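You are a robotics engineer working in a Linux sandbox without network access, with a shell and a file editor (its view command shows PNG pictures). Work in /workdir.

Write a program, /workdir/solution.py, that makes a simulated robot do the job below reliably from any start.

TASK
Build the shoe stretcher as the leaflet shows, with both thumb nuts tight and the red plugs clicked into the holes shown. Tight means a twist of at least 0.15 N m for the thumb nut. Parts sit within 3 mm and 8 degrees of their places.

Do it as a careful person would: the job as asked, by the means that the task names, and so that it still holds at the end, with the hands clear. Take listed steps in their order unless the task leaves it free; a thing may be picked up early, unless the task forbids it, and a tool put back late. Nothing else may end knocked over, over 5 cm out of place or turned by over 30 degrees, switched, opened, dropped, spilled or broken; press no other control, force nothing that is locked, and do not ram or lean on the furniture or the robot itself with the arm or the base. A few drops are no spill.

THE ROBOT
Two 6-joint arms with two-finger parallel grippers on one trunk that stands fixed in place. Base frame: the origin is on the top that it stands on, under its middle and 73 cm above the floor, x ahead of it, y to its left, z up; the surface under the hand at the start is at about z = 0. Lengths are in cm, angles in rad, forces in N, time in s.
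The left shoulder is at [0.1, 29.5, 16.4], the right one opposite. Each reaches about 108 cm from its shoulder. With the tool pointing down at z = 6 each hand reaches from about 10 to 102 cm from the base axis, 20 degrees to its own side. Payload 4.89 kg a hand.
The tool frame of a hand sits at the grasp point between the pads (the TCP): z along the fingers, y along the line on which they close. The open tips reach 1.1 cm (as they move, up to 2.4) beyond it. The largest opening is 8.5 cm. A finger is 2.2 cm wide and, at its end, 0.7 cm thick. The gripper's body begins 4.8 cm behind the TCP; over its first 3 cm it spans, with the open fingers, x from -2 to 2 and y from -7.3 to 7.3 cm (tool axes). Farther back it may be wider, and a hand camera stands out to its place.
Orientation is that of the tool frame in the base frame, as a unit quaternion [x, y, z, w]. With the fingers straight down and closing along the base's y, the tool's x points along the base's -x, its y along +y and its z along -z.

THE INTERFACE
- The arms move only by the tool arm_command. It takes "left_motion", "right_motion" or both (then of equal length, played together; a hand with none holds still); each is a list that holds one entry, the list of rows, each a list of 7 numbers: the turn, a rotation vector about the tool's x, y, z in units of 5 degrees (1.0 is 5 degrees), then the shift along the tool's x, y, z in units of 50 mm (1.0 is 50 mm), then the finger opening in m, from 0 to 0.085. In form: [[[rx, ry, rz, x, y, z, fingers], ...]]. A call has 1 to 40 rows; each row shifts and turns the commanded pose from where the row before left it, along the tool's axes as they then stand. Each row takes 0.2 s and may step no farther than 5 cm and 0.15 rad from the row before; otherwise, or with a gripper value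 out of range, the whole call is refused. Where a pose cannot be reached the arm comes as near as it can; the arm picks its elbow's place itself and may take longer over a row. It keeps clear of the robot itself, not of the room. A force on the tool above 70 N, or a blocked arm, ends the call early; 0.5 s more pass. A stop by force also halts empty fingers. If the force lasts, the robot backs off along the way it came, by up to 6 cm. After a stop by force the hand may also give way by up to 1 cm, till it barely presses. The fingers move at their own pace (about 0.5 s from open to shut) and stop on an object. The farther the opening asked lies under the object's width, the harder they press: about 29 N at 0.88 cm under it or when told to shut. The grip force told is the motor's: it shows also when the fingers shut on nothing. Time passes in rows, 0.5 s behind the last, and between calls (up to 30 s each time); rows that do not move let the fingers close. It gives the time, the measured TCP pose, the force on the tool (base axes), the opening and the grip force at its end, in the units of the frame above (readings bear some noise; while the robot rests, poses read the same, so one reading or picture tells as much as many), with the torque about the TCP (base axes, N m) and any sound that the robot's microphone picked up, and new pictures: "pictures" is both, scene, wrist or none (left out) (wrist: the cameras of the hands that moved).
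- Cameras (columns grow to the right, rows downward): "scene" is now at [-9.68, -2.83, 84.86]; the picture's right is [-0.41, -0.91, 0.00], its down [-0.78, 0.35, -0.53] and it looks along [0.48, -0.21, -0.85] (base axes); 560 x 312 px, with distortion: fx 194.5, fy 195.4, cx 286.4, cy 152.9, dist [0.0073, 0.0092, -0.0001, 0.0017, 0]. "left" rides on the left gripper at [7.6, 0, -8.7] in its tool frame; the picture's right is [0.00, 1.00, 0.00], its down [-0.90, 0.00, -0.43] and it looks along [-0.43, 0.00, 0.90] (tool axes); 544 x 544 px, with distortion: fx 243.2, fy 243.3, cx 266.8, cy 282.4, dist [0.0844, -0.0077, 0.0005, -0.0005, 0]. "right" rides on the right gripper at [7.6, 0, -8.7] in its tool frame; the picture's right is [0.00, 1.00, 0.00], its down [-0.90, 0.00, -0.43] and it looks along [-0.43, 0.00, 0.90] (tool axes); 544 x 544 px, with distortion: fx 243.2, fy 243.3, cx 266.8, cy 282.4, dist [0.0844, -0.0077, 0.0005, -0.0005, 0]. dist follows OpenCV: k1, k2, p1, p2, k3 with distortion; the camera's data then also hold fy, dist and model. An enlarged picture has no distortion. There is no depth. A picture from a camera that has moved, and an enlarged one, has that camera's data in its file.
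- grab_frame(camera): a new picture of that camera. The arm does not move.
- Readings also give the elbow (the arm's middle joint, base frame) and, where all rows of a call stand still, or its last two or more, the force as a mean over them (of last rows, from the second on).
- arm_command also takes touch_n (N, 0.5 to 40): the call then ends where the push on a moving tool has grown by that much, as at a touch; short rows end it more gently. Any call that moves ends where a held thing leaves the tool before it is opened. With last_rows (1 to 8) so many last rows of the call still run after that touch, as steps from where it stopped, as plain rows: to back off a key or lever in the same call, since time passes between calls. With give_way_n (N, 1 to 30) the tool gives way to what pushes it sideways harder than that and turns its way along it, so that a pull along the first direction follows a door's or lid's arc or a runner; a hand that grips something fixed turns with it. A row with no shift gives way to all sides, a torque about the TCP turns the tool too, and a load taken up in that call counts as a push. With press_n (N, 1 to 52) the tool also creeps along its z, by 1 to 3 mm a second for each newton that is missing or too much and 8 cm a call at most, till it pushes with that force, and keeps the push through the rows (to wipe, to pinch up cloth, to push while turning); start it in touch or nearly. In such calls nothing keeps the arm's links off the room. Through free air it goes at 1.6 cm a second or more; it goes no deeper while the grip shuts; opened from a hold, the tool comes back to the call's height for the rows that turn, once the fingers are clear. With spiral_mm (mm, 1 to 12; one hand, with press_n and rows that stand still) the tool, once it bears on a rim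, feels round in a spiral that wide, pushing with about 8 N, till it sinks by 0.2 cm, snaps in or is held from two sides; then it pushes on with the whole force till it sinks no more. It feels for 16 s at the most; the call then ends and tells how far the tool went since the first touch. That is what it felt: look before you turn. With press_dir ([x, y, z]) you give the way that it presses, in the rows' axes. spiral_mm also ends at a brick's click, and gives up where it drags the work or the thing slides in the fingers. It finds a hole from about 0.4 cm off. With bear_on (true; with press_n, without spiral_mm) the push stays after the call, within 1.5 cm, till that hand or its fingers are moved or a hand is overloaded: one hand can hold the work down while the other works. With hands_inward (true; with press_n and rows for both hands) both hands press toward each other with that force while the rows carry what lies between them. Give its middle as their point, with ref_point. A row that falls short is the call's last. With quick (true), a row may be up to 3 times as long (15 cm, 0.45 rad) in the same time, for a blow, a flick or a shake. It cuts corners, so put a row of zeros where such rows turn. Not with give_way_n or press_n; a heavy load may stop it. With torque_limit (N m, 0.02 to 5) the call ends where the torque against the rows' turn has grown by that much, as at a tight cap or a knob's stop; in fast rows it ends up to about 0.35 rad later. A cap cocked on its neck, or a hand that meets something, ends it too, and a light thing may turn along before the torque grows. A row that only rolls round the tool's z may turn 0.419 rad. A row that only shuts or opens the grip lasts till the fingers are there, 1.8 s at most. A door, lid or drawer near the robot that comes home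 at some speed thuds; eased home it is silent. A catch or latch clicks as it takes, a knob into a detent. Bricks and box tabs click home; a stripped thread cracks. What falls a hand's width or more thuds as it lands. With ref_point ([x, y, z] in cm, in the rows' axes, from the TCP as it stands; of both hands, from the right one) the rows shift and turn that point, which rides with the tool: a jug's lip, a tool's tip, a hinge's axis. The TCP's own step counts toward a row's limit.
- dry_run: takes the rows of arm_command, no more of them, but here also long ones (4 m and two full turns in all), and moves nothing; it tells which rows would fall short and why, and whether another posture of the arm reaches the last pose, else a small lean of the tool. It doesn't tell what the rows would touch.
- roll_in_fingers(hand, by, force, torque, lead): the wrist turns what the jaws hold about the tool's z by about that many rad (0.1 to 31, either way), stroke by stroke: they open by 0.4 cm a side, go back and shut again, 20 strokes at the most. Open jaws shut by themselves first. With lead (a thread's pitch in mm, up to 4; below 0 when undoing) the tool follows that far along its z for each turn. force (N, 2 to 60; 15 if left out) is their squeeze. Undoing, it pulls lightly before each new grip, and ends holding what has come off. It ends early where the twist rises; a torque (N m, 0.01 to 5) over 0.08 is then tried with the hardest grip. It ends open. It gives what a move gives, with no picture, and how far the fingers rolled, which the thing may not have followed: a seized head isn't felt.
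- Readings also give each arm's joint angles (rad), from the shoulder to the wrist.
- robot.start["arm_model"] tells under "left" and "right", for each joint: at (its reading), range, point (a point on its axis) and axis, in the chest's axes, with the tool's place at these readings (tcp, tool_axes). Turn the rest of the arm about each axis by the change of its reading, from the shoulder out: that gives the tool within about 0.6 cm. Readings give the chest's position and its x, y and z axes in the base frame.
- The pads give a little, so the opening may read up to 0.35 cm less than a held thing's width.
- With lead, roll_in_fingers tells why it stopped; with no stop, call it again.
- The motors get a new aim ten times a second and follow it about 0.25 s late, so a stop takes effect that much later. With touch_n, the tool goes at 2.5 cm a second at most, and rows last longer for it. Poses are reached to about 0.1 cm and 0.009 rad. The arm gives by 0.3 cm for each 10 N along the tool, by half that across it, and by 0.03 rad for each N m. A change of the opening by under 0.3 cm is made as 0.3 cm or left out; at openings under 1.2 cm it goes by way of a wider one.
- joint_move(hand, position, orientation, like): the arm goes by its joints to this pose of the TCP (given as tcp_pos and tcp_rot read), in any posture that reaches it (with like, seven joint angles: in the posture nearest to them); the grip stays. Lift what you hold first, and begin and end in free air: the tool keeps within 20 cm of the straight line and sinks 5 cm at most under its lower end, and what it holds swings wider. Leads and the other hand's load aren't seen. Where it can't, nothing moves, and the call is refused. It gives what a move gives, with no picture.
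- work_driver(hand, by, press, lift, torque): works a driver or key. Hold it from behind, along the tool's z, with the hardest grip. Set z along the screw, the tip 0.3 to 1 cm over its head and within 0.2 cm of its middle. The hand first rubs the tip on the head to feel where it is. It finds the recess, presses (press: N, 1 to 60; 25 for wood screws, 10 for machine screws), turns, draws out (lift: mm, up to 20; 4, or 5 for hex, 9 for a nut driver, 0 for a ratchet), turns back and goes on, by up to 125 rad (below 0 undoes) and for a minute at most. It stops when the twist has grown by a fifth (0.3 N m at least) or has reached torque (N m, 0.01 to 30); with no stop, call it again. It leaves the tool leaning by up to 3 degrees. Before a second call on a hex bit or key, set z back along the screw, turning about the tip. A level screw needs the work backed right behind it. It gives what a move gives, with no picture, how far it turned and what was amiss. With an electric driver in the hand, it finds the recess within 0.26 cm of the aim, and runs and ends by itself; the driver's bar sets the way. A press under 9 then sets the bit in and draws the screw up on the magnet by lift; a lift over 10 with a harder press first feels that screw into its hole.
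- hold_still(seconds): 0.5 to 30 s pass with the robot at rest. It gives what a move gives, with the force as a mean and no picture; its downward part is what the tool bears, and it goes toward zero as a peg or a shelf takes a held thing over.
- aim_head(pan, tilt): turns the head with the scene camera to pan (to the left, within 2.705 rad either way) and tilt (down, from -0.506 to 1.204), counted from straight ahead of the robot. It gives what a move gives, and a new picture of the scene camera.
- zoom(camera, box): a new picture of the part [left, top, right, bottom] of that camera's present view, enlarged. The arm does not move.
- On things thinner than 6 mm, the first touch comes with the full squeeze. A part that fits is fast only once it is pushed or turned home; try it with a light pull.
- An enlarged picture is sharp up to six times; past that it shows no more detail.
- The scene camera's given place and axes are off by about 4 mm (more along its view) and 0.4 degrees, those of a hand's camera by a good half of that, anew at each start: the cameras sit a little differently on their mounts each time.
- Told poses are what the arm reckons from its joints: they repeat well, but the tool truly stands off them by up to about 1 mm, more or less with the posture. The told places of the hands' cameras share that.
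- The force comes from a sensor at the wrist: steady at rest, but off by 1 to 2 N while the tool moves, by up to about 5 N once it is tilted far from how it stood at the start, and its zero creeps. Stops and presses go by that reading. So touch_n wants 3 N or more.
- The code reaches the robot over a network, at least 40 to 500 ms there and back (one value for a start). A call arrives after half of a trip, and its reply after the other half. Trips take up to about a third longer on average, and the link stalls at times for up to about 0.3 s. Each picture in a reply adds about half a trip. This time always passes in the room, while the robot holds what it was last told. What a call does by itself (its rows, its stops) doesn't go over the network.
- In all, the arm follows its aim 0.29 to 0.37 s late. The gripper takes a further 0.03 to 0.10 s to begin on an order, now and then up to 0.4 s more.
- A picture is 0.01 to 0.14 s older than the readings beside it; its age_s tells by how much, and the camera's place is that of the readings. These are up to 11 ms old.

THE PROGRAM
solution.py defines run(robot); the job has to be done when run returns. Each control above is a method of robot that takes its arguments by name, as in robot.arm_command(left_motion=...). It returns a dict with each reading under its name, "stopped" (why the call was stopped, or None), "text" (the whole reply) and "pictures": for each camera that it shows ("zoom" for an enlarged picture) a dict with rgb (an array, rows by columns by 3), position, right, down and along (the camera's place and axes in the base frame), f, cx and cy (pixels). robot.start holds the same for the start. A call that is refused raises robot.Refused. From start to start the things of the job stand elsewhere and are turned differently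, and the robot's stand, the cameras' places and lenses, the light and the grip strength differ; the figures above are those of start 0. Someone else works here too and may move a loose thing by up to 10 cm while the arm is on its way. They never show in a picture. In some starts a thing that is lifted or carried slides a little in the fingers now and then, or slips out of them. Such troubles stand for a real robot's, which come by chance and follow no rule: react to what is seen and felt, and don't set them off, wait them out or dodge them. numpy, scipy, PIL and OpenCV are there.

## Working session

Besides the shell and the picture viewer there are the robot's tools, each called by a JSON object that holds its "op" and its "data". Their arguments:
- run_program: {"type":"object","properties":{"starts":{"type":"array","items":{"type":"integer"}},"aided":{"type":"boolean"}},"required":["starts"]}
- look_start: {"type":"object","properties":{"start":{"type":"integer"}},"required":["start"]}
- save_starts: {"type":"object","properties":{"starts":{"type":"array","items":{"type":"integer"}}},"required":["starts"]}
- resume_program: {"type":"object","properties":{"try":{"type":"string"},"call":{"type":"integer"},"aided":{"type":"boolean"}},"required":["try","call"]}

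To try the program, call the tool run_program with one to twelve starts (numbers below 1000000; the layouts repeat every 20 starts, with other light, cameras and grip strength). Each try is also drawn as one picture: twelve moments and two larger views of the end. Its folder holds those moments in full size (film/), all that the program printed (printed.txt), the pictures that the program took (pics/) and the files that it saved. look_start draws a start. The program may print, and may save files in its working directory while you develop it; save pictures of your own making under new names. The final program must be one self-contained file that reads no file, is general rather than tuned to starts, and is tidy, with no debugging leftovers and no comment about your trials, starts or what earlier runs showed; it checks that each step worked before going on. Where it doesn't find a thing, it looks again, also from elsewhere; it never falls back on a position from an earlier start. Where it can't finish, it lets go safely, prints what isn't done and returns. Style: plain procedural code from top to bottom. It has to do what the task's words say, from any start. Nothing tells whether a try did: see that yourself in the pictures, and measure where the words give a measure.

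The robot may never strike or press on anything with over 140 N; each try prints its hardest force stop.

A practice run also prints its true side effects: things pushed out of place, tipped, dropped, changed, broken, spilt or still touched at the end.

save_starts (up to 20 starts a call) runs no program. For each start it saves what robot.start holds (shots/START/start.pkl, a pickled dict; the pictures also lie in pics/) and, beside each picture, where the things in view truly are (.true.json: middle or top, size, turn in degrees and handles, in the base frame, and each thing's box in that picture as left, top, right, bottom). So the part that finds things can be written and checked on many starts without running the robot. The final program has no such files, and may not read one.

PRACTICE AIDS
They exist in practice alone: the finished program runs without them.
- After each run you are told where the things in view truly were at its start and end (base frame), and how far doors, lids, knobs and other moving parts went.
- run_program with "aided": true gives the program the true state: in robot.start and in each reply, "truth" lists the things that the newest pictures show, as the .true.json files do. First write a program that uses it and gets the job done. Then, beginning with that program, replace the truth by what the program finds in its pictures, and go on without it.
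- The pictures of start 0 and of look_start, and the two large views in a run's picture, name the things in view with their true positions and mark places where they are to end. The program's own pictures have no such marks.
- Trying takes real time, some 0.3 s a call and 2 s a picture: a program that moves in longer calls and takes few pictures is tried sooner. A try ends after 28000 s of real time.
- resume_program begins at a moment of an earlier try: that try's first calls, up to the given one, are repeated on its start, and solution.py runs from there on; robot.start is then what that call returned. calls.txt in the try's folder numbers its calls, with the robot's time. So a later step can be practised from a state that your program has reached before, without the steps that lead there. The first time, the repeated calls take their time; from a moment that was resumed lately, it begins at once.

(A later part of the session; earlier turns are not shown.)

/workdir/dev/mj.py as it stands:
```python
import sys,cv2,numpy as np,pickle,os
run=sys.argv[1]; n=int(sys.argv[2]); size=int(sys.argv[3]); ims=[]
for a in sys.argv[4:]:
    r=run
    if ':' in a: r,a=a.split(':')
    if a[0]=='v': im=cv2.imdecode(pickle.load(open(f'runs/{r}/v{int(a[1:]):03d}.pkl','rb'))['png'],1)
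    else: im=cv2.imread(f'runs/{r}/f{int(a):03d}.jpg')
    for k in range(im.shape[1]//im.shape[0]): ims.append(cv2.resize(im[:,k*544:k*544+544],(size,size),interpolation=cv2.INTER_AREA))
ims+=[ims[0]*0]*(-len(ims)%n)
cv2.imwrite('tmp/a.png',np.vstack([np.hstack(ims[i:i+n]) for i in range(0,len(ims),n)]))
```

View /workdir/tmp/a.png

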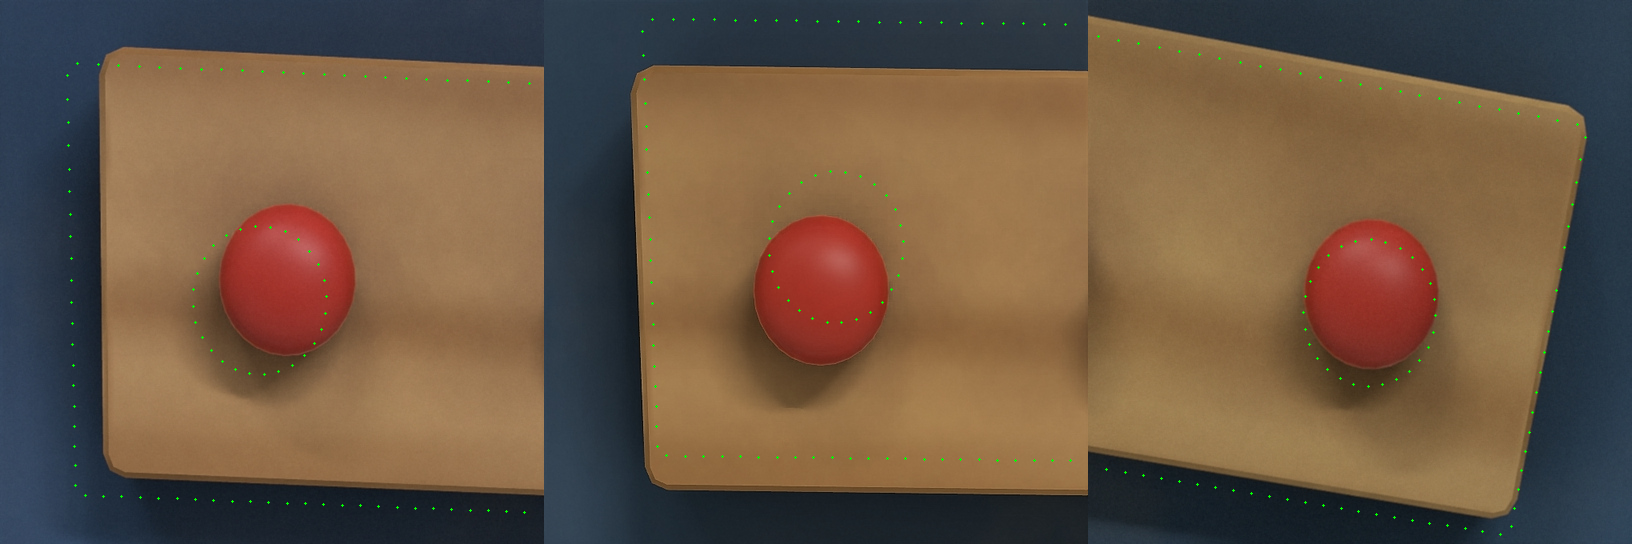

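```bash
cd /workdir && sed -n '280,363p' runs/014_start224/log.txt | cut -c1-250; sed -n '54,62p' runs/014_start225/log.txt | cut -c1-250
```

```text
== inspect right nut 2 [500s]
   #198 t330 L 21  [38.15 51.86 28.15] y-0.2 F[-0.57, 0.12, 0.22] T[0.08, -0.06, 0.03] w3.16 g0.0 
   #200 t334 R 18  [41.44 -1.22 13.74] y34.6 F[-0.16, 0.37, 0.02] T[0.08, -0.07, -0.01] w6.05 g0.1 
  fit067 v[60] nut q 0.90 [35.2  -5.03  0.69] yaw 0.2 lean [-0.6 -0.8] | moved [-0.    0.4  -0.23] [-0.6 -0.7  0.2] | true-fit [-0.09 -0.18  0.31] yaw -165.0 tilt 0
   choose_grip right nut 2 at [35.19 -5.02  0.69] yaw 0.2 lean [0. 0.] -> tool [35.19 -5.02  3.66] yaw -149.8 lean [0. 0.] FLIP open 4.1 goal tool [27.07 -9.98  9.  ] yaw -149.6 lean [0.3 0.2] FLIP
   #204 t338 R 6  [35.22 -5.04 12.34] y30.4 F[-0.33, -0.09, 0.02] T[-0.07, 0.03, 0.01] w4.13 g0.1 
   #205 t342 R 17 {'touch_n': 8} [35.25 -5.03  5.08] y30.4 F[-0.37, 0.15, 0.13] T[-0.02, -0.07, 0.0] w4.13 g0.1 
  fit068 v[60, 61] nut q 0.87 [35.19 -5.05  0.99] yaw 30.5 lean [-0.6 -0. ] | moved [-0.01 -0.02  0.3 ] [-0.6  0.3  0.3] | true-fit [-0.09 -0.16  0.01] yaw -165.0 tilt 0
  fit069 v[61] nut q 0.87 [35.19 -5.05  0.99] yaw 30.5 lean [-0.6 -0. ] | moved [ 0.   -0.01 -0.  ] [ 0.   0.  -0.1] | true-fit [-0.09 -0.16  0.01] yaw -165.0 tilt 0
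   #207 t344 R 3  [35.14 -5.02  5.5 ] y30.4 F[-0.41, -0.03, -0.02] T[-0.02, -0.07, -0.02] w4.13 g0.2 
   #208 t346 R 6 {'touch_n': 6} [35.16 -5.02  4.06] y30.4 F[-0.16, -0.06, 0.23] T[-0.05, -0.01, 0.01] w4.13 g0.1 
   #209 t347 R 1  [35.16 -5.02  4.07] y30.4 F[-0.25, -0.03, 0.88] T[-0.02, 0.0, 0.0] w2.13 g34.0 
   #210 t349 R 6  [35.14 -5.04  5.48] y30.4 F[-0.42, 0.0, -0.48] T[-0.02, -0.03, -0.01] w2.13 g33.7 
   #211 t351 R 7  [35.12 -5.06 12.29] y30.4 F[-0.82, -0.09, 0.26] T[-0.03, -0.04, 0.0] w1.11 g0.2 stopped in row 7 (right hand): the held thing left the tool
PRINT fit_nut: the nut 2 is not in the fingers
== clear_hands [527s]
== fit_nut (quick) nut 2
== take right nut 2 [527s]
== inspect right nut 2 [527s]
   #213 t353 R 6  [41.36 -0.72 13.92] y35.2 F[-0.38, 0.26, 0.25] T[-0.06, -0.15, -0.01] w1.11 g0.1 
  fit070 v[62] nut q 0.00 [35.12 -5.04  1.  ] yaw 30.5 lean [-0. -0.] | moved [0. 0. 0.] [ 0. -0.  0.] | true-fit [-3.52 -1.46  0.  ] yaw 96.0 tilt 180
  search v62 nut 2: 0.22 [31.89 -5.79  1.49] yaw -118.6 lean [ 37.6 -20. ] ; 0.18 [31.51 -5.78  1.52] yaw -83.0 lean [43.   6.8] ; 0.10 [31.69 -6.78  1.48] yaw 25.6 lean [-17.9  39.5]  | true-fit [-0.07 -0.29 -0.3 ] yaw 96.0 tilt 180
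  fit071 v[62] nut q 0.77 [31.85 -5.81  1.47] yaw -115.1 lean [ 38.7 -16.8] | moved [ 0.04 -0.03  0.01] [-3.1 -0.4  2.6] | true-fit [-0.06 -0.26 -0.29] yaw 96.0 tilt 180
   choose_grip right nut 2 at [31.85 -5.81  1.47] yaw -113.5 lean [ 38.7 -16.8] -> tool [31.43 -6.75  3.98] yaw -113.5 lean [11.4 -4.9] FLIP open 4.1 goal tool [27.85 -9.51  8.59] yaw -149.4 lean [-14.8  25.9] FLIP
   #217 t357 R 9  [31.4  -6.77 12.31] y66.5 F[-0.4, 0.3, 0.55] T[-0.12, 0.0, 0.01] w4.13 g0.0 
   #218 t360 R 14 {'touch_n': 8} [31.44 -6.75  6.56] y66.5 F[-0.54, 0.57, 0.58] T[-0.15, -0.12, 0.01] w4.13 g0.0 
  fit072 v[62, 63] nut q 0.75 [31.75 -5.8   1.46] yaw 72.1 lean [ 40.1 -11.5] | moved [-0.04  0.09  0.01] [5.  0.5 4.2] | true-fit [-0.02 -0.25 -0.28] yaw 96.0 tilt 180
  fit073 v[63] nut q 0.00 [31.75 -5.8   1.46] yaw 72.1 lean [ 40.1 -11.5] | moved [ 0. -0. -0.] [ 0. -0.  0.] | true-fit [-0.02 -0.25 -0.28] yaw 96.0 tilt 180
PRINT fit_nut: the nut 2 has moved
== clear_hands [536s]
   #220 t363 R 6  [31.41 -6.79 12.25] y66.5 F[-0.73, 0.24, 0.16] T[-0.09, -0.13, -0.01] w4.13 g0.0 
== fit_nut (quick) nut 2
== take right nut 2 [537s]
== inspect right nut 2 [537s]
   #222 t366 R 9  [37.74 -1.77 14.25] y36.8 F[-0.45, 0.02, 0.14] T[0.02, -0.07, 0.0] w4.13 g0.0 
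  fit074 v[64] nut q 0.44 [31.84 -5.81  1.34] yaw -111.6 lean [ 45.9 -18. ] | moved [ 0.09 -0.   -0.09] [-1.5  7.2  1.3] | true-fit [-0.05 -0.19 -0.1 ] yaw 96.0 tilt 180
  search v64 nut 2: 0.78 [31.62 -6.37  0.87] yaw 0.0 lean [ 0. -0.] ; 0.58 [31.62 -6.37  2.41] yaw 180.0 lean [ 0.  -0.1] FLIP ; 0.44 [31.27 -6.97  1.48] yaw 60.3 lean [-26.6  14.9]  | true-fit [-0.02 -0.13  0.13] yaw 96.0 tilt 180
  fit075 v[64] nut q 0.94 [31.62 -6.37  0.65] yaw -0.0 lean [ 0.5 -0.2] | moved [ 0.    0.01 -0.22] [ 0.5 -0.2 -0. ] | true-fit [-0.02 -0.13  0.35] yaw 96.0 tilt 180
   choose_grip right nut 2 at [31.62 -6.37  0.65] yaw 0.0 lean [ 0. -0.] -> tool [31.62 -6.37  3.62] yaw -90.0 lean [ 0. -0.] FLIP open 4.1 goal tool [27.07 -9.98  9.  ] yaw -149.6 lean [0.3 0.2] FLIP
   #226 t370 R 11  [31.63 -6.32 12.25] y90.2 F[-0.32, 0.28, 0.0] T[-0.07, -0.06, 0.0] w4.13 g0.0 
   #227 t375 R 17 {'touch_n': 8} [31.67 -6.31  5.26] y90.2 F[0.11, 0.17, 1.63] T[-0.05, -0.04, 0.0] w4.13 g0.1 
  fit076 v[64, 65] nut q 0.92 [31.62 -6.38  0.53] yaw 90.1 lean [-0.  -0.1] | moved [-0.01 -0.   -0.12] [-0.1  0.   0.1] | true-fit [-0.02 -0.12  0.47] yaw 96.0 tilt 180
  fit077 v[65] nut q 0.00 [31.62 -6.38  0.53] yaw 90.1 lean [-0.  -0.1] | moved [ 0. -0.  0.] [-0. -0. -0.] | true-fit [-0.02 -0.12  0.47] yaw 96.0 tilt 180
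PRINT fit_nut: the nut 2 has moved
== clear_hands [550s]
   #229 t377 R 7  [31.59 -6.38 12.27] y90.1 F[-0.5, -0.05, 0.01] T[-0.01, -0.02, -0.02] w4.13 g0.0 
== fit_nut (quick) nut 2
== take right nut 2 [554s]
== inspect right nut 2 [554s]
   #231 t380 R 11  [37.77 -1.94 13.59] y36.3 F[-0.55, 0.01, -0.03] T[0.0, -0.13, 0.0] w4.13 g0.1 
  fit078 v[66] nut q 0.92 [31.63 -6.39  0.52] yaw 0.2 lean [-0.  -0.5] | moved [ 0.01 -0.02 -0.13] [-0.  -0.5  0.2] | true-fit [-0.03 -0.11  0.48] yaw 96.0 tilt 180
   choose_grip right nut 2 at [31.63 -6.39  0.52] yaw 0.2 lean [0. 0.] -> tool [31.63 -6.39  3.49] yaw -89.8 lean [0. 0.] FLIP open 4.1 goal tool [27.07 -9.98  9.  ] yaw -149.6 lean [0.3 0.2] FLIP
   #235 t384 R 11  [31.65 -6.38 12.26] y90.5 F[-0.14, 0.25, 0.1] T[-0.08, -0.06, -0.01] w4.13 g0.0 
   #236 t389 R 17 {'touch_n': 8} [31.68 -6.41  5.24] y90.0 F[-0.09, -0.34, 4.7] T[0.01, 0.06, 0.01] w4.16 g0.2 
  fit079 v[66, 67] nut q 0.92 [31.63 -6.37  0.48] yaw 90.2 lean [ 0.7 -0.3] | moved [ 0.02 -0.   -0.04] [-0.3 -0.7  0. ] | true-fit [-0.02 -0.12  0.52] yaw 96.0 tilt 180
  fit080 v[67] nut q 0.00 [31.63 -6.37  0.48] yaw 90.2 lean [ 0.7 -0.3] | moved [ 0. -0.  0.] [-0. -0.  0.] | true-fit [-0.02 -0.12  0.52] yaw 96.0 tilt 180
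PRINT fit_nut: the nut 2 has moved
== clear_hands [567s]
   #238 t391 R 7  [31.61 -6.43 12.1 ] y90.0 F[-0.51, -0.04, -0.16] T[-0.04, -0.03, -0.01] w4.13 g0.2 
== fit_nut (quick) nut 2
== take right nut 2 [571s]
== inspect right nut 2 [571s]
   #240 t394 R 11  [37.75 -1.94 13.4 ] y36.4 F[-0.44, -0.11, 0.16] T[0.01, -0.09, -0.02] w4.13 g0.1 
  fit081 v[68] nut q 0.90 [31.62 -6.37  0.53] yaw 0.2 lean [ 0.6 -0.4] | moved [-0.    0.03  0.  ] [ 0.6 -0.4  0. ] | true-fit [-0.02 -0.13  0.47] yaw 96.0 tilt 180
   choose_grip right nut 2 at [31.62 -6.37  0.53] yaw 0.2 lean [-0.  0.] -> tool [31.62 -6.37  3.49] yaw -89.8 lean [-0.  0.] FLIP open 4.1 goal tool [27.07 -9.98  9.  ] yaw -149.6 lean [0.3 0.2] FLIP
   #244 t398 R 11  [31.61 -6.39 12.28] y90.2 F[0.11, 0.26, 0.01] T[-0.12, 0.05, 0.0] w4.13 g0.0 
   #245 t403 R 17 {'touch_n': 8} [31.6  -6.36  5.22] y90.2 F[-0.63, 0.05, 2.62] T[-0.01, -0.01, 0.04] w4.13 g0.3 
  fit082 v[68, 69] nut q 0.91 [31.69 -6.43  0.53] yaw 90.5 lean [-1.9 -3.3] | moved [-0.06 -0.08  0.01] [-3.3  1.9  0.3] | true-fit [-0.05 -0.09  0.47] yaw 96.0 tilt 180
  fit083 v[69] nut q 0.00 [31.69 -6.43  0.53] yaw 90.5 lean [-1.9 -3.3] | moved [ 0. -0.  0.] [-0. -0. -0.] | true-fit [-0.05 -0.09  0.47] yaw 96.0 tilt 180
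PRINT fit_nut: the nut 2 has moved
== clear_hands [583s]
   #247 t405 R 7  [31.53 -6.41 12.22] y90.2 F[-0.45, -0.06, -0.1] T[0.0, -0.07, 0.0] w4.13 g0.1 
== fit_nut (quick) nut 2
== take right nut 2 [586s]
== inspect right nut 2 [586s]
   #249 t408 R 11  [37.79 -1.86 13.38] y36.5 F[-0.56, 0.08, 0.15] T[-0.01, -0.13, -0.01] w4.13 g0.1 
  fit084 v[70] nut q 0.90 [31.65 -6.38  0.46] yaw 0.4 lean [ 0.1 -0.5] | moved [ 0.03 -0.01 -0.06] [ 0.1 -0.5  0.1] | true-fit [-0.04 -0.12  0.54] yaw 96.0 tilt 180
   choose_grip right nut 2 at [31.64 -6.38  0.46] yaw 0.4 lean [0. 0.] -> tool [31.64 -6.38  3.47] yaw -89.6 lean [0. 0.] FLIP open 4.1 goal tool [27.07 -9.98  9.04] yaw -149.6 lean [0.3 0.2] FLIP
   #253 t412 R 11  [31.61 -6.36 12.36] y90.6 F[-0.12, 0.42, 0.06] T[-0.12, 0.03, 0.0] w4.13 g0.1 
   #254 t416 R 17 {'touch_n': 8} [31.67 -6.42  5.25] y90.1 F[-0.3, -1.38, 4.31] T[0.01, -0.02, 0.01] w4.13 g0.3 stopped in row 17 (right hand): TOUCH
PRINT fit_nut: the right hand met something on its way down
== clear_hands [596s]
   #255 t419 R 7  [31.64 -6.42 12.31] y90.2 F[-0.37, -0.04, -0.37] T[-0.02, 0.0, -0.01] w4.13 g0.0 
PRINT Stopped, as the right hand met something on its way down. Not fitted: nut 2, heel, plug 1, plug 2, plug 3.
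  search v18 nut 2: 0.53 [36.47 -5.47  1.05] yaw -0.4 lean [-0. -0.] ; 0.40 [36.57 -4.44  1.5 ] yaw -102.8 lean [47.  -4.7] ; 0.40 [36.26 -4.44  1.5 ] yaw -72.6 lean [46.7  9.6]  | true-fit [ 0.13 -0.53 -0.05] yaw 90.0 tilt 0
== read_leaflet [115s]
   #23 t36 L 11  [37.99 52.02 27.98] y0.0 F[0.47, 0.26, 0.02] T[0.04, 0.08, -0.01] w8.53 g0.1 
   #25 t39 R 12  [ 45.51 -17.81  20.06] y-2.5 F[-0.95, -0.27, 0.52] T[0.07, -0.1, 0.01] w8.53 g0.1 
   #28 t41 R 4  [ 45.34 -17.7   26.12] y-2.5 F[-1.1, -0.27, 0.14] T[0.09, -0.1, 0.03] w8.53 g0.0 
   #30 t44 R 13  [ 37.87 -51.91  27.94] y-0.2 F[-0.36, -0.38, -0.24] T[-0.06, 0.04, -0.02] w8.53 g0.0 
   #32 t49 L 22  [ 44.75 -17.73  22.46] y-2.7 F[2.68, 1.61, -2.91] T[-0.31, -0.03, -0.18] w8.53 g0.0 
PRINT read_leaflet: the leaflet cannot be read
== clear_hands [129s]
```

```bash
cd /workdir && python dev/mj.py 014_start225 4 400 v19 v20 v21 014_start224:v62 014_start224:v63 014_start224:v64 014_start224:v65 014_start224:v66; sed -n '470,476p' runs/014_start237/log.txt | cut -c1-250;  sed -n '440,469p' runs/014_start237/log.txt | cut -c1-200
```

```text
      > left hand out of reach, approached as far as the arm can: row 4 (row 4: the arm would meet the robot's body; short by 0.1 cm and 0.052 rad)
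   #381 t523 L 3  [18.18 23.27  6.19] y-22.5 F[0.3, -0.6, -0.5] T[0.08, 0.04, -0.01] w4.09 g0.1 
      > left hand out of reach, approached as far as the arm can: row 1 (row 1: the arm would meet the robot's body; short by 0.1 cm and 0.052 rad)
   #382 t524 L 3  [18.18 23.27  6.19] y-22.5 F[0.4, -0.8, -0.6] T[0.11, 0.05, -0.02] w4.09 g0.0 
      > left hand out of reach, approached as far as the arm can: row 1 (row 1: the arm would meet the robot's body; short by 0.1 cm and 0.07 rad)
PRINT fit_nut: the left arm falls short
== clear_hands [693s]
   #353 dry right hand would fall short: row 2, 3 (row 2: the arm would meet the other arm; short by 11.5 cm and 0.297 rad; no clear posture r
   #354 dry right hand would fall short: row 3, 4, 5 (row 3: the arm would meet the other arm; short by 4.4 cm and 0.75 rad; no clear posture 
   #355 dry right hand would fall short: row 2, 3 (row 2: the arm would meet the other arm; short by 11.7 cm and 0.663 rad; no clear posture r
   #356 dry right hand would fall short: row 3, 4, 5, 6 (row 3: the arm would meet the other arm; short by 2.1 cm and 0.489 rad; no clear post
   #357 dry right hand would fall short: row 2, 3, 4, 5 (row 2: the arm would meet the other arm; short by 1.5 cm and 0.244 rad; no clear post
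   #358 dry right hand would fall short: row 2, 3, 4, 5, 6 (row 2: the arm would meet the other arm; short by 0.7 cm and 0.157 rad; no clear p
   #359 dry right hand would fall short: row 2, 3 (row 2: the arm would meet the other arm; short by 10.3 cm and 0.367 rad; no clear posture r
   #360 dry right hand would fall short: row 3, 4, 5 (row 3: the arm would meet the other arm; short by 3.1 cm and 0.559 rad; another posture 
   #361 dry right hand would fall short: row 2, 3 (row 2: the arm would meet the other arm; short by 10.2 cm and 0.593 rad; no clear posture r
   choose_grip right nut 2 at [18.9  23.03  0.72] yaw 158.7 lean [-16.6 -42.4] -> None
== take left nut 2 [676s]
== inspect left nut 2 [676s]
   #362 t509 R 24  [ 38.02 -51.98  27.98] y-0.3 F[-0.59, -0.39, 0.16] T[-0.05, -0.1, -0.02] w3.17 g0.1 
   #364 t513 L 14  [25.66 20.59 13.37] y-19.7 F[1.1, -1.46, -0.33] T[0.11, 0.18, -0.01] w3.67 g0.1 
  fit085 v[106] nut q 0.81 [18.8  23.03  0.51] yaw 158.9 lean [-15.4 -41.9] | moved [ 0.21  0.04 -0.08] [-0.8 -0.9  0.2] | true-fit [-0.13  0.   -0.01] yaw 129.0 tilt 44
   #366 dry left hand would fall short: row 2, 3 (row 2: the arm would meet the robot's body; short by 5.0 cm and 0.401 rad; no clear posture 
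   #367 dry left hand would fall short: row 2, 3 (row 2: the arm would meet the robot's body; short by 3.8 cm and 0.209 rad; no clear posture 
   #368 dry left hand would fall short: row 2, 3 (row 2: the arm would meet the robot's body; short by 1.9 cm and 0.052 rad; no clear posture 
   #369 dry left hand would fall short: row 3 (row 3: the arm would meet the robot's body; short by 5.7 cm and 0.0 rad; no clear posture reach
   #370 dry left hand would fall short: row 2, 3 (row 2: the arm would meet the robot's body; short by 4.1 cm and 0.279 rad; no clear posture 
   #371 dry left hand would fall short: row 3 (row 3: the arm would meet the robot's body; short by 6.1 cm and 0.0 rad; no clear posture reach
   #372 dry left hand would fall short: row 4, 5 (row 4: joint 6 at its end (1 is at the shoulder); short by 0.2 cm and 0.052 rad; another pos
   #373 dry left hand would fall short: row 3, 4, 5 (row 3: the arm would meet the robot's body; short by 0.4 cm and 0.14 rad; no clear postur
   #374 dry left hand would fall short: row 2, 3 (row 2: the arm would meet the robot's body; short by 3.1 cm and 0.192 rad; no clear posture 
   choose_grip left nut 2 at [18.8  23.03  0.51] yaw 159.8 lean [-15.4 -41.9] -> tool [17.84 22.71  3.2 ] yaw 138.9 lean [ 18.  -10.7] FLIP open 4.1 goal tool [30.07 12.08  8.56] yaw 159.2 lean [15.4 
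   #377 t517 L 8  [17.92 22.71 12.27] y-41.2 F[0.2, -0.69, -1.49] T[0.2, 0.01, 0.05] w4.09 g0.1 
   #378 t520 L 15 {'touch_n': 8} [17.86 22.76  6.06] y-41.2 F[0.48, -0.72, -1.19] T[0.07, 0.03, 0.06] w4.09 g0.0 
  fit086 v[106, 107] nut q 0.81 [18.79 23.01  0.49] yaw -58.9 lean [-15.2 -41.7] | moved [-0.   -0.02 -0.01] [-0.1  0.3  0.2] | true-fit [-0.13  0.02  0.01] yaw 129.0 tilt 44
  fit087 v[107] nut q 0.84 [18.8  22.99  0.48] yaw -59.3 lean [-15.6 -41.5] | moved [ 0.01 -0.02 -0.02] [-0.3 -0.2 -0.3] | true-fit [-0.14  0.04  0.02] yaw 129.0 tilt 44
   #380 t522 L 6  [18.18 23.27  6.2 ] y-22.5 F[0.5, -0.7, -0.7] T[0.09, 0.07, -0.01] w4.09 g0.2 
```

View /workdir/tmp/a.png

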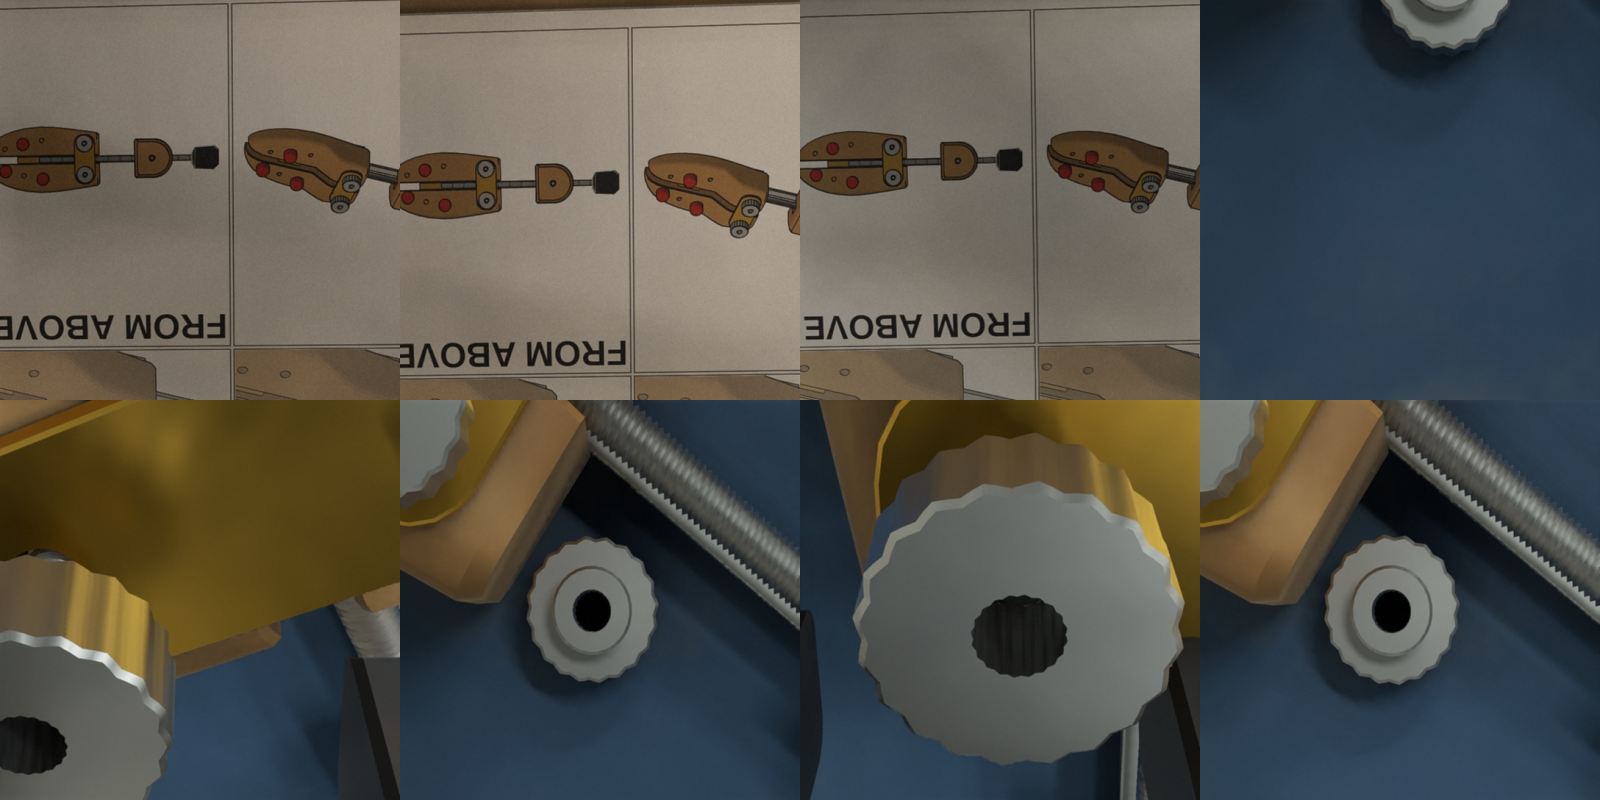

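```bash
cd /workdir && grep -n -B3 "is not in the fingers" runs/01[1-4]_*/log.txt | grep -v "^--" | grep -v PRINT | cut -c1-175 | sed 's/runs.//; s/.log.txt//; s/F\[.*T\[[^]]*\]//' | head -50; sed -n '300,345p' runs/014_start221/log.txt | grep -v "^   #" | cut -c1-200
```

```text
013_start68-487-   #407 t1080 R 1  [41.06 -1.87  4.81] y-18.9  w5.2 g39.0 
013_start68-488-   #408 t1082 R 6  [41.05 -1.88  6.24] y-18.8  w5.2 g38.7 
013_start68-489-   #409 t1084 R 6  [41.01 -1.9  11.81] y-18.8  w4.03 g0.0 stopped in row 4 (right hand): the held thing le
014_start221-405-   #307 t488 L 1  [41.74  4.67  4.7 ] y103.6  w5.18 g36.8 
014_start221-406-   #308 t490 L 6  [41.71  4.7   6.21] y103.6  w5.18 g36.9 
014_start221-407-   #309 t492 L 7  [41.69  4.68 12.25] y103.6  w4.03 g0.1 stopped in row 6 (left hand): the held thing le
014_start224-291-   #209 t347 R 1  [35.16 -5.02  4.07] y30.4  w2.13 g34.0 
014_start224-292-   #210 t349 R 6  [35.14 -5.04  5.48] y30.4  w2.13 g33.7 
014_start224-293-   #211 t351 R 7  [35.12 -5.06 12.29] y30.4  w1.11 g0.2 stopped in row 7 (right hand): the held thing l
014_start230-158-== put_on left spindle [245s]
014_start230-159-== sight_seat left spindle [245s]
014_start230-160-   #109 t179 L 23  [28.28 26.36 12.21] y-85.2  w2.73 g0.1 stopped in row 6 (left hand): the held thing lef
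014_start230-181-   #127 t204 L 1  [28.45 31.64  4.64] y-89.4  w3.88 g38.9 
014_start230-182-   #128 t207 L 6  [28.4  31.61  6.09] y-89.4  w3.88 g39.1 
014_start230-183-   #129 t208 L 7  [28.41 31.61 12.26] y-89.4  w2.73 g0.0 stopped in row 6 (left hand): the held thing left
014_start230-393-  fit092 v[81] spindle q 0.84 [26.37 -1.36  1.1 ] yaw -82.0 lean [ 1.2 -0.5] | moved [-0.05 -0.03  0.01] [ 0.  -0.1 -0.4] | true-fit [-0.02 -0.04
014_start230-394-   <- sight_seat [28.42 -1.13  6.02] yaw -52.0 lean [-0. -0.]
014_start230-395-   #301 t497 L 8  [28.36 -1.17 12.2 ] y-52.4  w1.07 g0.1 stopped in row 6 (left hand): the held thing left t
014_start231-482-== put_on right left half [757s]
014_start231-483-== sight_seat right left half [758s]
014_start231-484-   #366 t509 R 8  [ 38.18 -15.59  12.34] y31.1  w0.48 g0.0 stopped in row 7 (right hand): the held thin
014_start237-130-  fit030 v[34] spindle q 0.75 [ 22.44 -10.35   9.32] yaw 94.3 lean [0.4 0.2] | moved [-0.04 -0.14 -0.01] [ 0.2 -0.3 -0.3] | true-fit [-0.09 -0.04
014_start237-131-   <- take [30.5  12.05  1.  ] yaw -110.6 lean [0. 0.]
014_start237-132-   #85 t126 R 18  [27.27  0.66 12.34] y94.3  w0.0 g33.5 stopped in row 9 (right hand): the held thing left
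== sight_seat left spindle [533s]
  fit070 v[64] spindle q 0.65 [30.01  1.19  1.22] yaw -88.9 lean [-0.1  0.1] | moved [ 0.01 -0.02  0.03] [-0.1  0.  -0. ] | true-fit [ 0.07  0.21 -0.16] yaw -89.0 tilt 0
  fit071 v[64] spindle q 0.77 [30.    1.19  1.22] yaw -89.0 lean [-0.1  0.1] | moved [ 0.   -0.01 -0.  ] [-0.1 -0.  -0.1] | true-fit [ 0.08  0.21 -0.16] yaw -89.0 tilt 0
   <- sight_seat [32.11  1.23  6.1 ] yaw -29.0 lean [0. 0.]
  fit072 v[65] nut q 0.88 [32.11  1.25  8.56] yaw -29.2 lean [-0.1  0.2] | moved [ 0.03 -0.05 -0.04] [-0.  -0.  -0.1] | true-fit [-0.01  0.05 -0.06] yaw -51.0 tilt 1
  fit073 v[66] nut q 0.89 [32.19  1.26  7.47] yaw -28.6 lean [ 0.  -0.5] | moved [ 0.01  0.08 -0.03] [0.2 0.  0.2] | true-fit [-0.08  0.04  0.03] yaw -51.0 tilt 2
== sight_seat left spindle [563s]
  fit074 v[67] spindle q 0.65 [30.    1.2   1.24] yaw -88.8 lean [0.  0.1] | moved [-0.02 -0.01  0.02] [0.  0.1 0.1] | true-fit [ 0.09  0.2  -0.19] yaw -89.0 tilt 0
  fit075 v[67] spindle q 0.76 [29.99  1.2   1.24] yaw -88.9 lean [-0.   0.1] | moved [ 0.   -0.01  0.  ] [-0.  -0.  -0.1] | true-fit [ 0.09  0.2  -0.19] yaw -89.0 tilt 0
   <- sight_seat [32.09  1.24  6.12] yaw -28.9 lean [-0. -0.]
  fit076 v[68] nut q 0.86 [31.95  1.32  8.53] yaw -28.8 lean [-0.3  0.4] | moved [-0.17 -0.07 -0.12] [-0.4  0.2  0.2] | true-fit [ 0.05  0.08 -0.13] yaw -51.0 tilt 1
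  fit077 v[69] nut q 0.88 [32.09  1.18  7.42] yaw -28.7 lean [-0.3  0.4] | moved [ 0.03 -0.01 -0.07] [-0.2  0.3  0. ] | true-fit [ 0.01  0.12 -0.12] yaw -51.0 tilt 1
== sight_seat left spindle [593s]
  fit078 v[70] spindle q 0.65 [30.01  1.22  1.23] yaw -88.8 lean [0.1 0.1] | moved [-0.01  0.01 -0.01] [0.  0.1 0. ] | true-fit [ 0.09  0.19 -0.19] yaw -89.0 tilt 0
  fit079 v[70] spindle q 0.75 [29.99  1.21  1.24] yaw -88.9 lean [0.1 0.1] | moved [ 0.   -0.01  0.  ] [-0.  -0.  -0.1] | true-fit [ 0.09  0.19 -0.2 ] yaw -89.0 tilt 0
   <- sight_seat [32.1   1.25  6.12] yaw -28.9 lean [ 0. -0.]
  fit080 v[71] nut q 0.87 [32.15  1.31  8.66] yaw -28.8 lean [-0.1 -0.1] | moved [ 0.06  0.05 -0.04] [ 0.2 -0.1  0. ] | true-fit [-0.05  0.09 -0.06] yaw -52.0 tilt 1
  fit081 v[72] nut q 0.88 [32.07  1.28  7.42] yaw -28.8 lean [0.  0.1] | moved [-0.01 -0.   -0.06] [-0.   0.3  0. ] | true-fit [-0.07  0.12 -0.02] yaw -52.0 tilt 1
```

```bash
cd /workdir && sed -n '283,400p' runs/014_start221/log.txt | sed 's/T\[[^]]*\]//' | cut -c1-190 | grep -v "touch_n': 8" | head -95; grep -n "calibrate" runs/014_start221/log.txt | cut -c1-200
```

```text
  fit065 v[60] nut q 0.79 [37.85 20.88  9.37] yaw -0.5 lean [0.2 0.4] | moved [-0.01 -0.04 -0.01] [ 0.2  0.4 -0. ] | true-fit [-0.06  0.12  0.03] yaw -23.0 tilt 1
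   <- take [32.07  1.42  5.99] yaw -28.7 lean [-0.2 -0.2]
== put_on left spindle [493s]
== sight_seat left spindle [494s]
   #208 t349 L 15  [34.75 -6.31 12.32] y-28.4 F[-0.05, -0.05, -0.35]  w2.12 g34.2 
  fit066 v[61] spindle q 0.65 [30.03  1.2   1.19] yaw -88.8 lean [-0.1  0. ] | moved [0.15 0.04 0.09] [-0.2  0.1 -0.2] | true-fit [ 0.06  0.2  -0.13] yaw -89.0 tilt 0
  fit067 v[61] spindle q 0.77 [30.02  1.2   1.19] yaw -89.0 lean [-0.1  0.1] | moved [-0.   -0.02 -0.  ] [-0.1 -0.  -0.1] | true-fit [ 0.06  0.2  -0.13] yaw -89.0 tilt 0
   <- sight_seat [32.12  1.24  6.06] yaw -29.0 lean [-0. -0.]
   #210 t352 L 8  [32.12  1.32 11.47] y-28.9 F[0.09, -0.17, -0.11]  w2.12 g34.1 
  fit068 v[62] nut q 0.84 [32.1   1.29  8.46] yaw -29.0 lean [0.5 0.9] | moved [-0.03  0.01 -0.08] [-0.1  1.1  0. ] | true-fit [ 0.09  0.02 -0.16] yaw -51.0 tilt 1
   #212 t353 L 3  [32.13  1.32 10.43] y-29.0 F[0.11, -0.42, -0.22]  w2.12 g34.6 
  fit069 v[63] nut q 0.87 [32.18  1.26  7.37] yaw -29.1 lean [-0.1  0.2] | moved [ 0.04  0.01 -0.06] [ 0.  -0.2  0. ] | true-fit [ 0.02  0.04 -0.07] yaw -51.0 tilt 1
   #214 t356 L 7  [32.13  1.25 10.39] y-28.8 F[0.11, -0.26, -0.49]  w2.12 g34.7 
   #215 t358 L 7  [32.02  1.35 10.36] y-29.0 F[-0.11, -0.21, -0.37]  w2.12 g34.6 
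   #216 t360 L 7  [32.13  1.31 10.38] y-28.7 F[0.24, 0.21, -0.15]  w2.12 g35.2 
   #217 t362 L 7  [32.03  1.21 10.43] y-29.0 F[-0.17, -0.15, -0.62]  w2.12 g34.3 
   #218 t365 L 7  [32.02  1.31 10.37] y-29.0 F[-0.09, 0.03, -0.65]  w2.12 g34.9 
   #219 t366 L 12 {'touch_n': 4} [32.11  1.29 10.05] y-29.0 F[-0.4, 0.0, 0.4]  w2.12 g35.3 stopped in row 5 (left hand): TOUCH
   #220 t368 L 10 {'touch_n': 4} [32.11  1.29 10.05] y-29.0 F[-0.1, 0.1, 0.4]  w2.12 g34.6 stopped in row 3 (left hand): TOUCH
   #221 t369 L 4  [32.1   1.33 10.72] y-29.0 F[-0.27, -0.09, -0.89]  w2.12 g34.4 
== sight_seat left spindle [533s]
   #224 t372 L 8  [34.78 -6.44 12.31] y-28.5 F[0.0, -0.18, -0.5]  w2.12 g34.7 
  fit070 v[64] spindle q 0.65 [30.01  1.19  1.22] yaw -88.9 lean [-0.1  0.1] | moved [ 0.01 -0.02  0.03] [-0.1  0.  -0. ] | true-fit [ 0.07  0.21 -0.16] yaw -89.0 tilt 0
  fit071 v[64] spindle q 0.77 [30.    1.19  1.22] yaw -89.0 lean [-0.1  0.1] | moved [ 0.   -0.01 -0.  ] [-0.1 -0.  -0.1] | true-fit [ 0.08  0.21 -0.16] yaw -89.0 tilt 0
   <- sight_seat [32.11  1.23  6.1 ] yaw -29.0 lean [0. 0.]
   #226 t375 L 8  [32.06  1.37 11.66] y-29.0 F[-0.08, -0.27, -0.47]  w2.12 g34.3 
  fit072 v[65] nut q 0.88 [32.11  1.25  8.56] yaw -29.2 lean [-0.1  0.2] | moved [ 0.03 -0.05 -0.04] [-0.  -0.  -0.1] | true-fit [-0.01  0.05 -0.06] yaw -51.0 tilt 1
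   #228 t377 L 3  [32.06  1.32 10.6 ] y-28.6 F[0.17, -0.17, -0.42]  w2.12 g34.3 
  fit073 v[66] nut q 0.89 [32.19  1.26  7.47] yaw -28.6 lean [ 0.  -0.5] | moved [ 0.01  0.08 -0.03] [0.2 0.  0.2] | true-fit [-0.08  0.04  0.03] yaw -51.0 tilt 2
   #230 t380 L 7  [31.99  1.28 10.56] y-28.5 F[0.07, -0.24, -0.69]  w2.12 g34.6 
   #231 t382 L 13 {'touch_n': 4} [32.    1.3  10.04] y-28.5 F[0.1, -0.6, 0.2]  w2.12 g34.5 stopped in row 7 (left hand): TOUCH
   #232 t383 L 9 {'touch_n': 4} [32.    1.3  10.04] y-28.5 F[0.4, -0.5, 0.6]  w2.12 g34.6 stopped in row 3 (left hand): TOUCH
   #233 t385 L 5  [32.    1.29 10.81] y-28.5 F[-0.26, -0.08, -0.73]  w2.12 g34.4 
== sight_seat left spindle [563s]
   #236 t388 L 8  [34.71 -6.54 12.32] y-29.0 F[0.05, -0.28, -0.54]  w2.12 g34.6 
  fit074 v[67] spindle q 0.65 [30.    1.2   1.24] yaw -88.8 lean [0.  0.1] | moved [-0.02 -0.01  0.02] [0.  0.1 0.1] | true-fit [ 0.09  0.2  -0.19] yaw -89.0 tilt 0
  fit075 v[67] spindle q 0.76 [29.99  1.2   1.24] yaw -88.9 lean [-0.   0.1] | moved [ 0.   -0.01  0.  ] [-0.  -0.  -0.1] | true-fit [ 0.09  0.2  -0.19] yaw -89.0 tilt 0
   <- sight_seat [32.09  1.24  6.12] yaw -28.9 lean [-0. -0.]
   #238 t390 L 8  [32.03  1.36 11.78] y-29.0 F[0.05, -0.31, -0.41]  w2.12 g34.2 
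  fit076 v[68] nut q 0.86 [31.95  1.32  8.53] yaw -28.8 lean [-0.3  0.4] | moved [-0.17 -0.07 -0.12] [-0.4  0.2  0.2] | true-fit [ 0.05  0.08 -0.13] yaw -51.0 tilt 1
   #240 t392 L 3  [32.12  1.24 10.74] y-29.0 F[0.05, -0.3, -0.39]  w2.12 g34.5 
  fit077 v[69] nut q 0.88 [32.09  1.18  7.42] yaw -28.7 lean [-0.3  0.4] | moved [ 0.03 -0.01 -0.07] [-0.2  0.3  0. ] | true-fit [ 0.01  0.12 -0.12] yaw -51.0 tilt 1
   #242 t395 L 7  [32.23  1.25 10.7 ] y-29.2 F[-0.22, -0.05, -0.52]  w2.12 g34.6 
   #243 t397 L 7  [32.22  1.28 10.75] y-29.3 F[-0.18, 0.01, -0.39]  w2.12 g33.8 
   #244 t399 L 7  [32.27  1.26 10.68] y-29.2 F[-0.33, -0.25, -0.29]  w2.12 g34.5 
   #245 t401 L 12 {'touch_n': 4} [32.27  1.27 10.3 ] y-29.2 F[-0.1, -0.2, 0.3]  w2.12 g34.2 stopped in row 6 (left hand): TOUCH
   #246 t402 L 10 {'touch_n': 4} [32.27  1.27 10.3 ] y-29.2 F[-0.4, 0.1, 0.4]  w2.12 g34.5 stopped in row 3 (left hand): TOUCH
   #247 t404 L 4  [32.27  1.28 11.08] y-29.2 F[-0.1, -0.2, -0.58]  w2.12 g34.0 
== sight_seat left spindle [593s]
   #250 t407 L 8  [34.74 -6.52 12.28] y-29.1 F[-0.24, -0.55, -0.3]  w2.12 g34.5 
  fit078 v[70] spindle q 0.65 [30.01  1.22  1.23] yaw -88.8 lean [0.1 0.1] | moved [-0.01  0.01 -0.01] [0.  0.1 0. ] | true-fit [ 0.09  0.19 -0.19] yaw -89.0 tilt 0
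  fit079 v[70] spindle q 0.75 [29.99  1.21  1.24] yaw -88.9 lean [0.1 0.1] | moved [ 0.   -0.01  0.  ] [-0.  -0.  -0.1] | true-fit [ 0.09  0.19 -0.2 ] yaw -89.0 tilt 0
   <- sight_seat [32.1   1.25  6.12] yaw -28.9 lean [ 0. -0.]
   #252 t410 L 8  [32.09  1.35 12.01] y-29.1 F[-0.08, -0.48, -0.42]  w2.12 g34.6 
  fit080 v[71] nut q 0.87 [32.15  1.31  8.66] yaw -28.8 lean [-0.1 -0.1] | moved [ 0.06  0.05 -0.04] [ 0.2 -0.1  0. ] | true-fit [-0.05  0.09 -0.06] yaw -52.0 tilt 1
   #254 t412 L 3  [32.02  1.32 10.83] y-29.1 F[-0.13, -0.51, -0.16]  w2.12 g34.7 
  fit081 v[72] nut q 0.88 [32.07  1.28  7.42] yaw -28.8 lean [0.  0.1] | moved [-0.01 -0.   -0.06] [-0.   0.3  0. ] | true-fit [-0.07  0.12 -0.02] yaw -52.0 tilt 1
   #256 t414 L 7  [31.93  1.25 10.76] y-29.0 F[0.1, -0.26, -0.31]  w2.12 g34.3 
   #257 t416 L 7  [31.93  1.25 10.81] y-29.2 F[-0.22, -0.41, -0.34]  w2.12 g34.8 
   #258 t419 L 7  [31.88  1.34 10.77] y-29.3 F[-0.32, -0.64, -0.38]  w2.12 g34.6 
   #259 t421 L 7  [31.91  1.24 10.79] y-29.2 F[-0.13, -0.38, -0.31]  w2.12 g34.4 
   #260 t423 L 12 {'touch_n': 4} [31.94  1.25 10.29] y-29.2 F[-0.4, -0.4, 0.6]  w2.12 g34.0 stopped in row 6 (left hand): TOUCH
   #261 t424 L 9 {'touch_n': 4} [31.94  1.25 10.29] y-29.2 F[-0.1, -0.4, 0.7]  w2.12 g34.7 stopped in row 3 (left hand): TOUCH
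   #262 t425 L 1  [31.93  1.25 10.29] y-29.2 F[-0.29, -0.48, 0.29]  w3.02 g0.0 
   #263 t427 L 4  [31.92  1.26 12.29] y-29.2 F[-0.24, -0.24, -0.43]  w3.02 g0.0 
== check_seat left nut 1 [626s]
  fit082 v[73] spindle q 0.68 [29.99  1.37  1.18] yaw -88.6 lean [0.2 0.5] | moved [-0.15 -0.01 -0.06] [-0.4  0.1  0.2] | true-fit [ 0.09  0.05 -0.15] yaw -89.0 tilt 0
  fit083 v[73] nut q 0.25 [32.11  1.36  6.35] yaw -88.6 lean [0.4 0.9] | moved [ 0.04 -0.02 -0.09] [-0.4  0.2 -0. ] | true-fit [-0.82 -0.65 -0.05] yaw -31.0 tilt 90
== inspect left spindle [627s]
   #266 t430 L 6  [35.76 -1.14 16.45] y-40.6 F[-0.38, -0.06, -0.02]  w3.02 g0.0 
  fit084 v[74] spindle q 0.54 [29.93  1.27  1.13] yaw -89.0 lean [0.1 1.2] | moved [ 0.1  -0.07 -0.04] [-0.8 -0.1 -0.4] | true-fit [ 0.09  0.14 -0.1 ] yaw -89.0 tilt 0
  fit085 v[75] spindle q 0.69 [30.03  1.32  1.22] yaw -88.6 lean [0.6 0.2] | moved [-0.06  0.04  0.08] [-0.2  0.6  0.4] | true-fit [ 0.07  0.11 -0.22] yaw -89.0 tilt 0
  fit086 v[75] nut q 0.49 [32.02  1.46  5.92] yaw -88.6 lean [ 0.7 -0.1] | moved [-0.13 -0.12 -0.57] [ 0.3  0.1 -0. ] | true-fit [-0.72 -0.75  0.38] yaw -31.0 tilt 90
   <- check_seat 0.0
== fit_nut (quick) nut 2
== take left nut 2 [631s]
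== inspect left nut 2 [631s]
   #270 t435 L 14  [50.29 33.69 13.89] y6.5 F[-0.06, 0.0, -0.11]  w3.02 g0.0 
  fit087 v[76] nut q 0.82 [43.01 32.67  0.94] yaw -0.2 lean [-0.6 -3.4] | moved [ 0.22 -0.17  0.01] [-0.5 -3.4 -0.2] | true-fit [-0.07  0.12  0.07] yaw 161.0 tilt 0
   choose_grip left nut 2 at [42.97 32.68  0.93] yaw -0.2 lean [-0. -0.] -> tool [42.97 32.68  3.9 ] yaw 179.8 lean [-0. -0.] FLIP open 4.1 goal tool [27.95  1.19  9.07] yaw 121.4 lean [0.6 
   #274 t438 L 6  [42.98 32.68 12.27] y0.0 F[-0.19, -0.57, -0.04]  w4.1 g0.1 
  fit088 v[76, 77] nut q 0.85 [42.91 32.7   1.05] yaw 0.6 lean [-0.1  0.8] | moved [-0.06  0.02  0.12] [-0.1  0.8  0.8] | true-fit [-0.02  0.1  -0.05] yaw 161.0 tilt 0
  fit089 v[77] nut q 0.87 [42.92 32.7   1.03] yaw 0.4 lean [-0.1  0.8] | moved [ 0.02  0.01 -0.02] [-0.   0.  -0.2] | true-fit [-0.03  0.1  -0.03] yaw 161.0 tilt 0
   #277 t444 L 3  [42.91 32.65  5.62] y0.5 F[-0.18, -0.32, 0.01]  w4.1 g0.0 
   #278 t446 L 6 {'touch_n': 6} [42.93 32.66  3.97] y0.5 F[-0.08, -0.26, 0.23]  w4.1 g0.1 
   #279 t447 L 1  [42.93 32.66  3.97] y0.5 F[-0.01, -0.31, 0.56]  w2.12 g33.7 
   #280 t449 L 6  [42.93 32.66  5.47] y0.5 F[-0.34, -0.18, -0.44]  w2.12 g33.5 
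   #281 t451 L 7  [42.91 32.73 12.32] y0.5 F[-0.52, -0.28, -0.4]  w2.12 g33.1 
  fit090 v[78] nut q 0.82 [42.9  32.69  9.37] yaw 0.6 lean [0.  0.4] | moved [ 0.   -0.04 -0.03] [ 0.   0.4 -0. ] | true-fit [-0.    0.01 -0.07] yaw 158.0 tilt 0
   <- take [27.94  1.22  6.11] yaw -58.6 lean [0.6 0.2]
== put_on left spindle [652s]
== sight_seat left spindle [653s]
   #285 t457 L 21  [30.49 -6.48 12.34] y-28.6 F[-0.29, -0.47, -0.33]  w2.12 g33.5 
  fit091 v[79] spindle q 0.52 [29.98  1.31  1.09] yaw -88.9 lean [0.2 0.3] | moved [ 0.01 -0.05 -0.13] [-0.2 -0.4 -0.3] | true-fit [ 0.09  0.1  -0.06] yaw -89.0 tilt 0
  fit092 v[79] spindle q 0.65 [29.97  1.3   1.09] yaw -88.9 lean [0.  0.3] | moved [ 0.01 -0.   -0.  ] [ 0.  -0.2 -0. ] | true-fit [ 0.1   0.11 -0.04] yaw -89.0 tilt 0
74:== calibrate right [138s]
75:   <- calibrate [ 0.17 -0.17  0.19] [0.1 0.1 0.2] [19.71  1.61  1.06] yaw -116.6 lean [0.1 0.1] misfit 0.77
82:== calibrate right [138s]
83:   <- calibrate [ 0.16 -0.18  0.19] [0.1 0.1 0.2] [19.71  1.61  1.06] yaw -116.6 lean [0.1 0.1] misfit 0.76
101:== calibrate left [167s]
102:   <- calibrate [-0.19 -0.04 -0.37] [-0.1 -0.1 -0. ] [19.6   1.59  1.03] yaw -116.3 lean [0.  0.4] misfit 2.80
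109:== calibrate left [167s]
110:   <- calibrate [-0.19 -0.04 -0.37] [-0.1 -0.1 -0. ] [19.6   1.59  1.03] yaw -116.3 lean [0.  0.4] misfit 2.59
```

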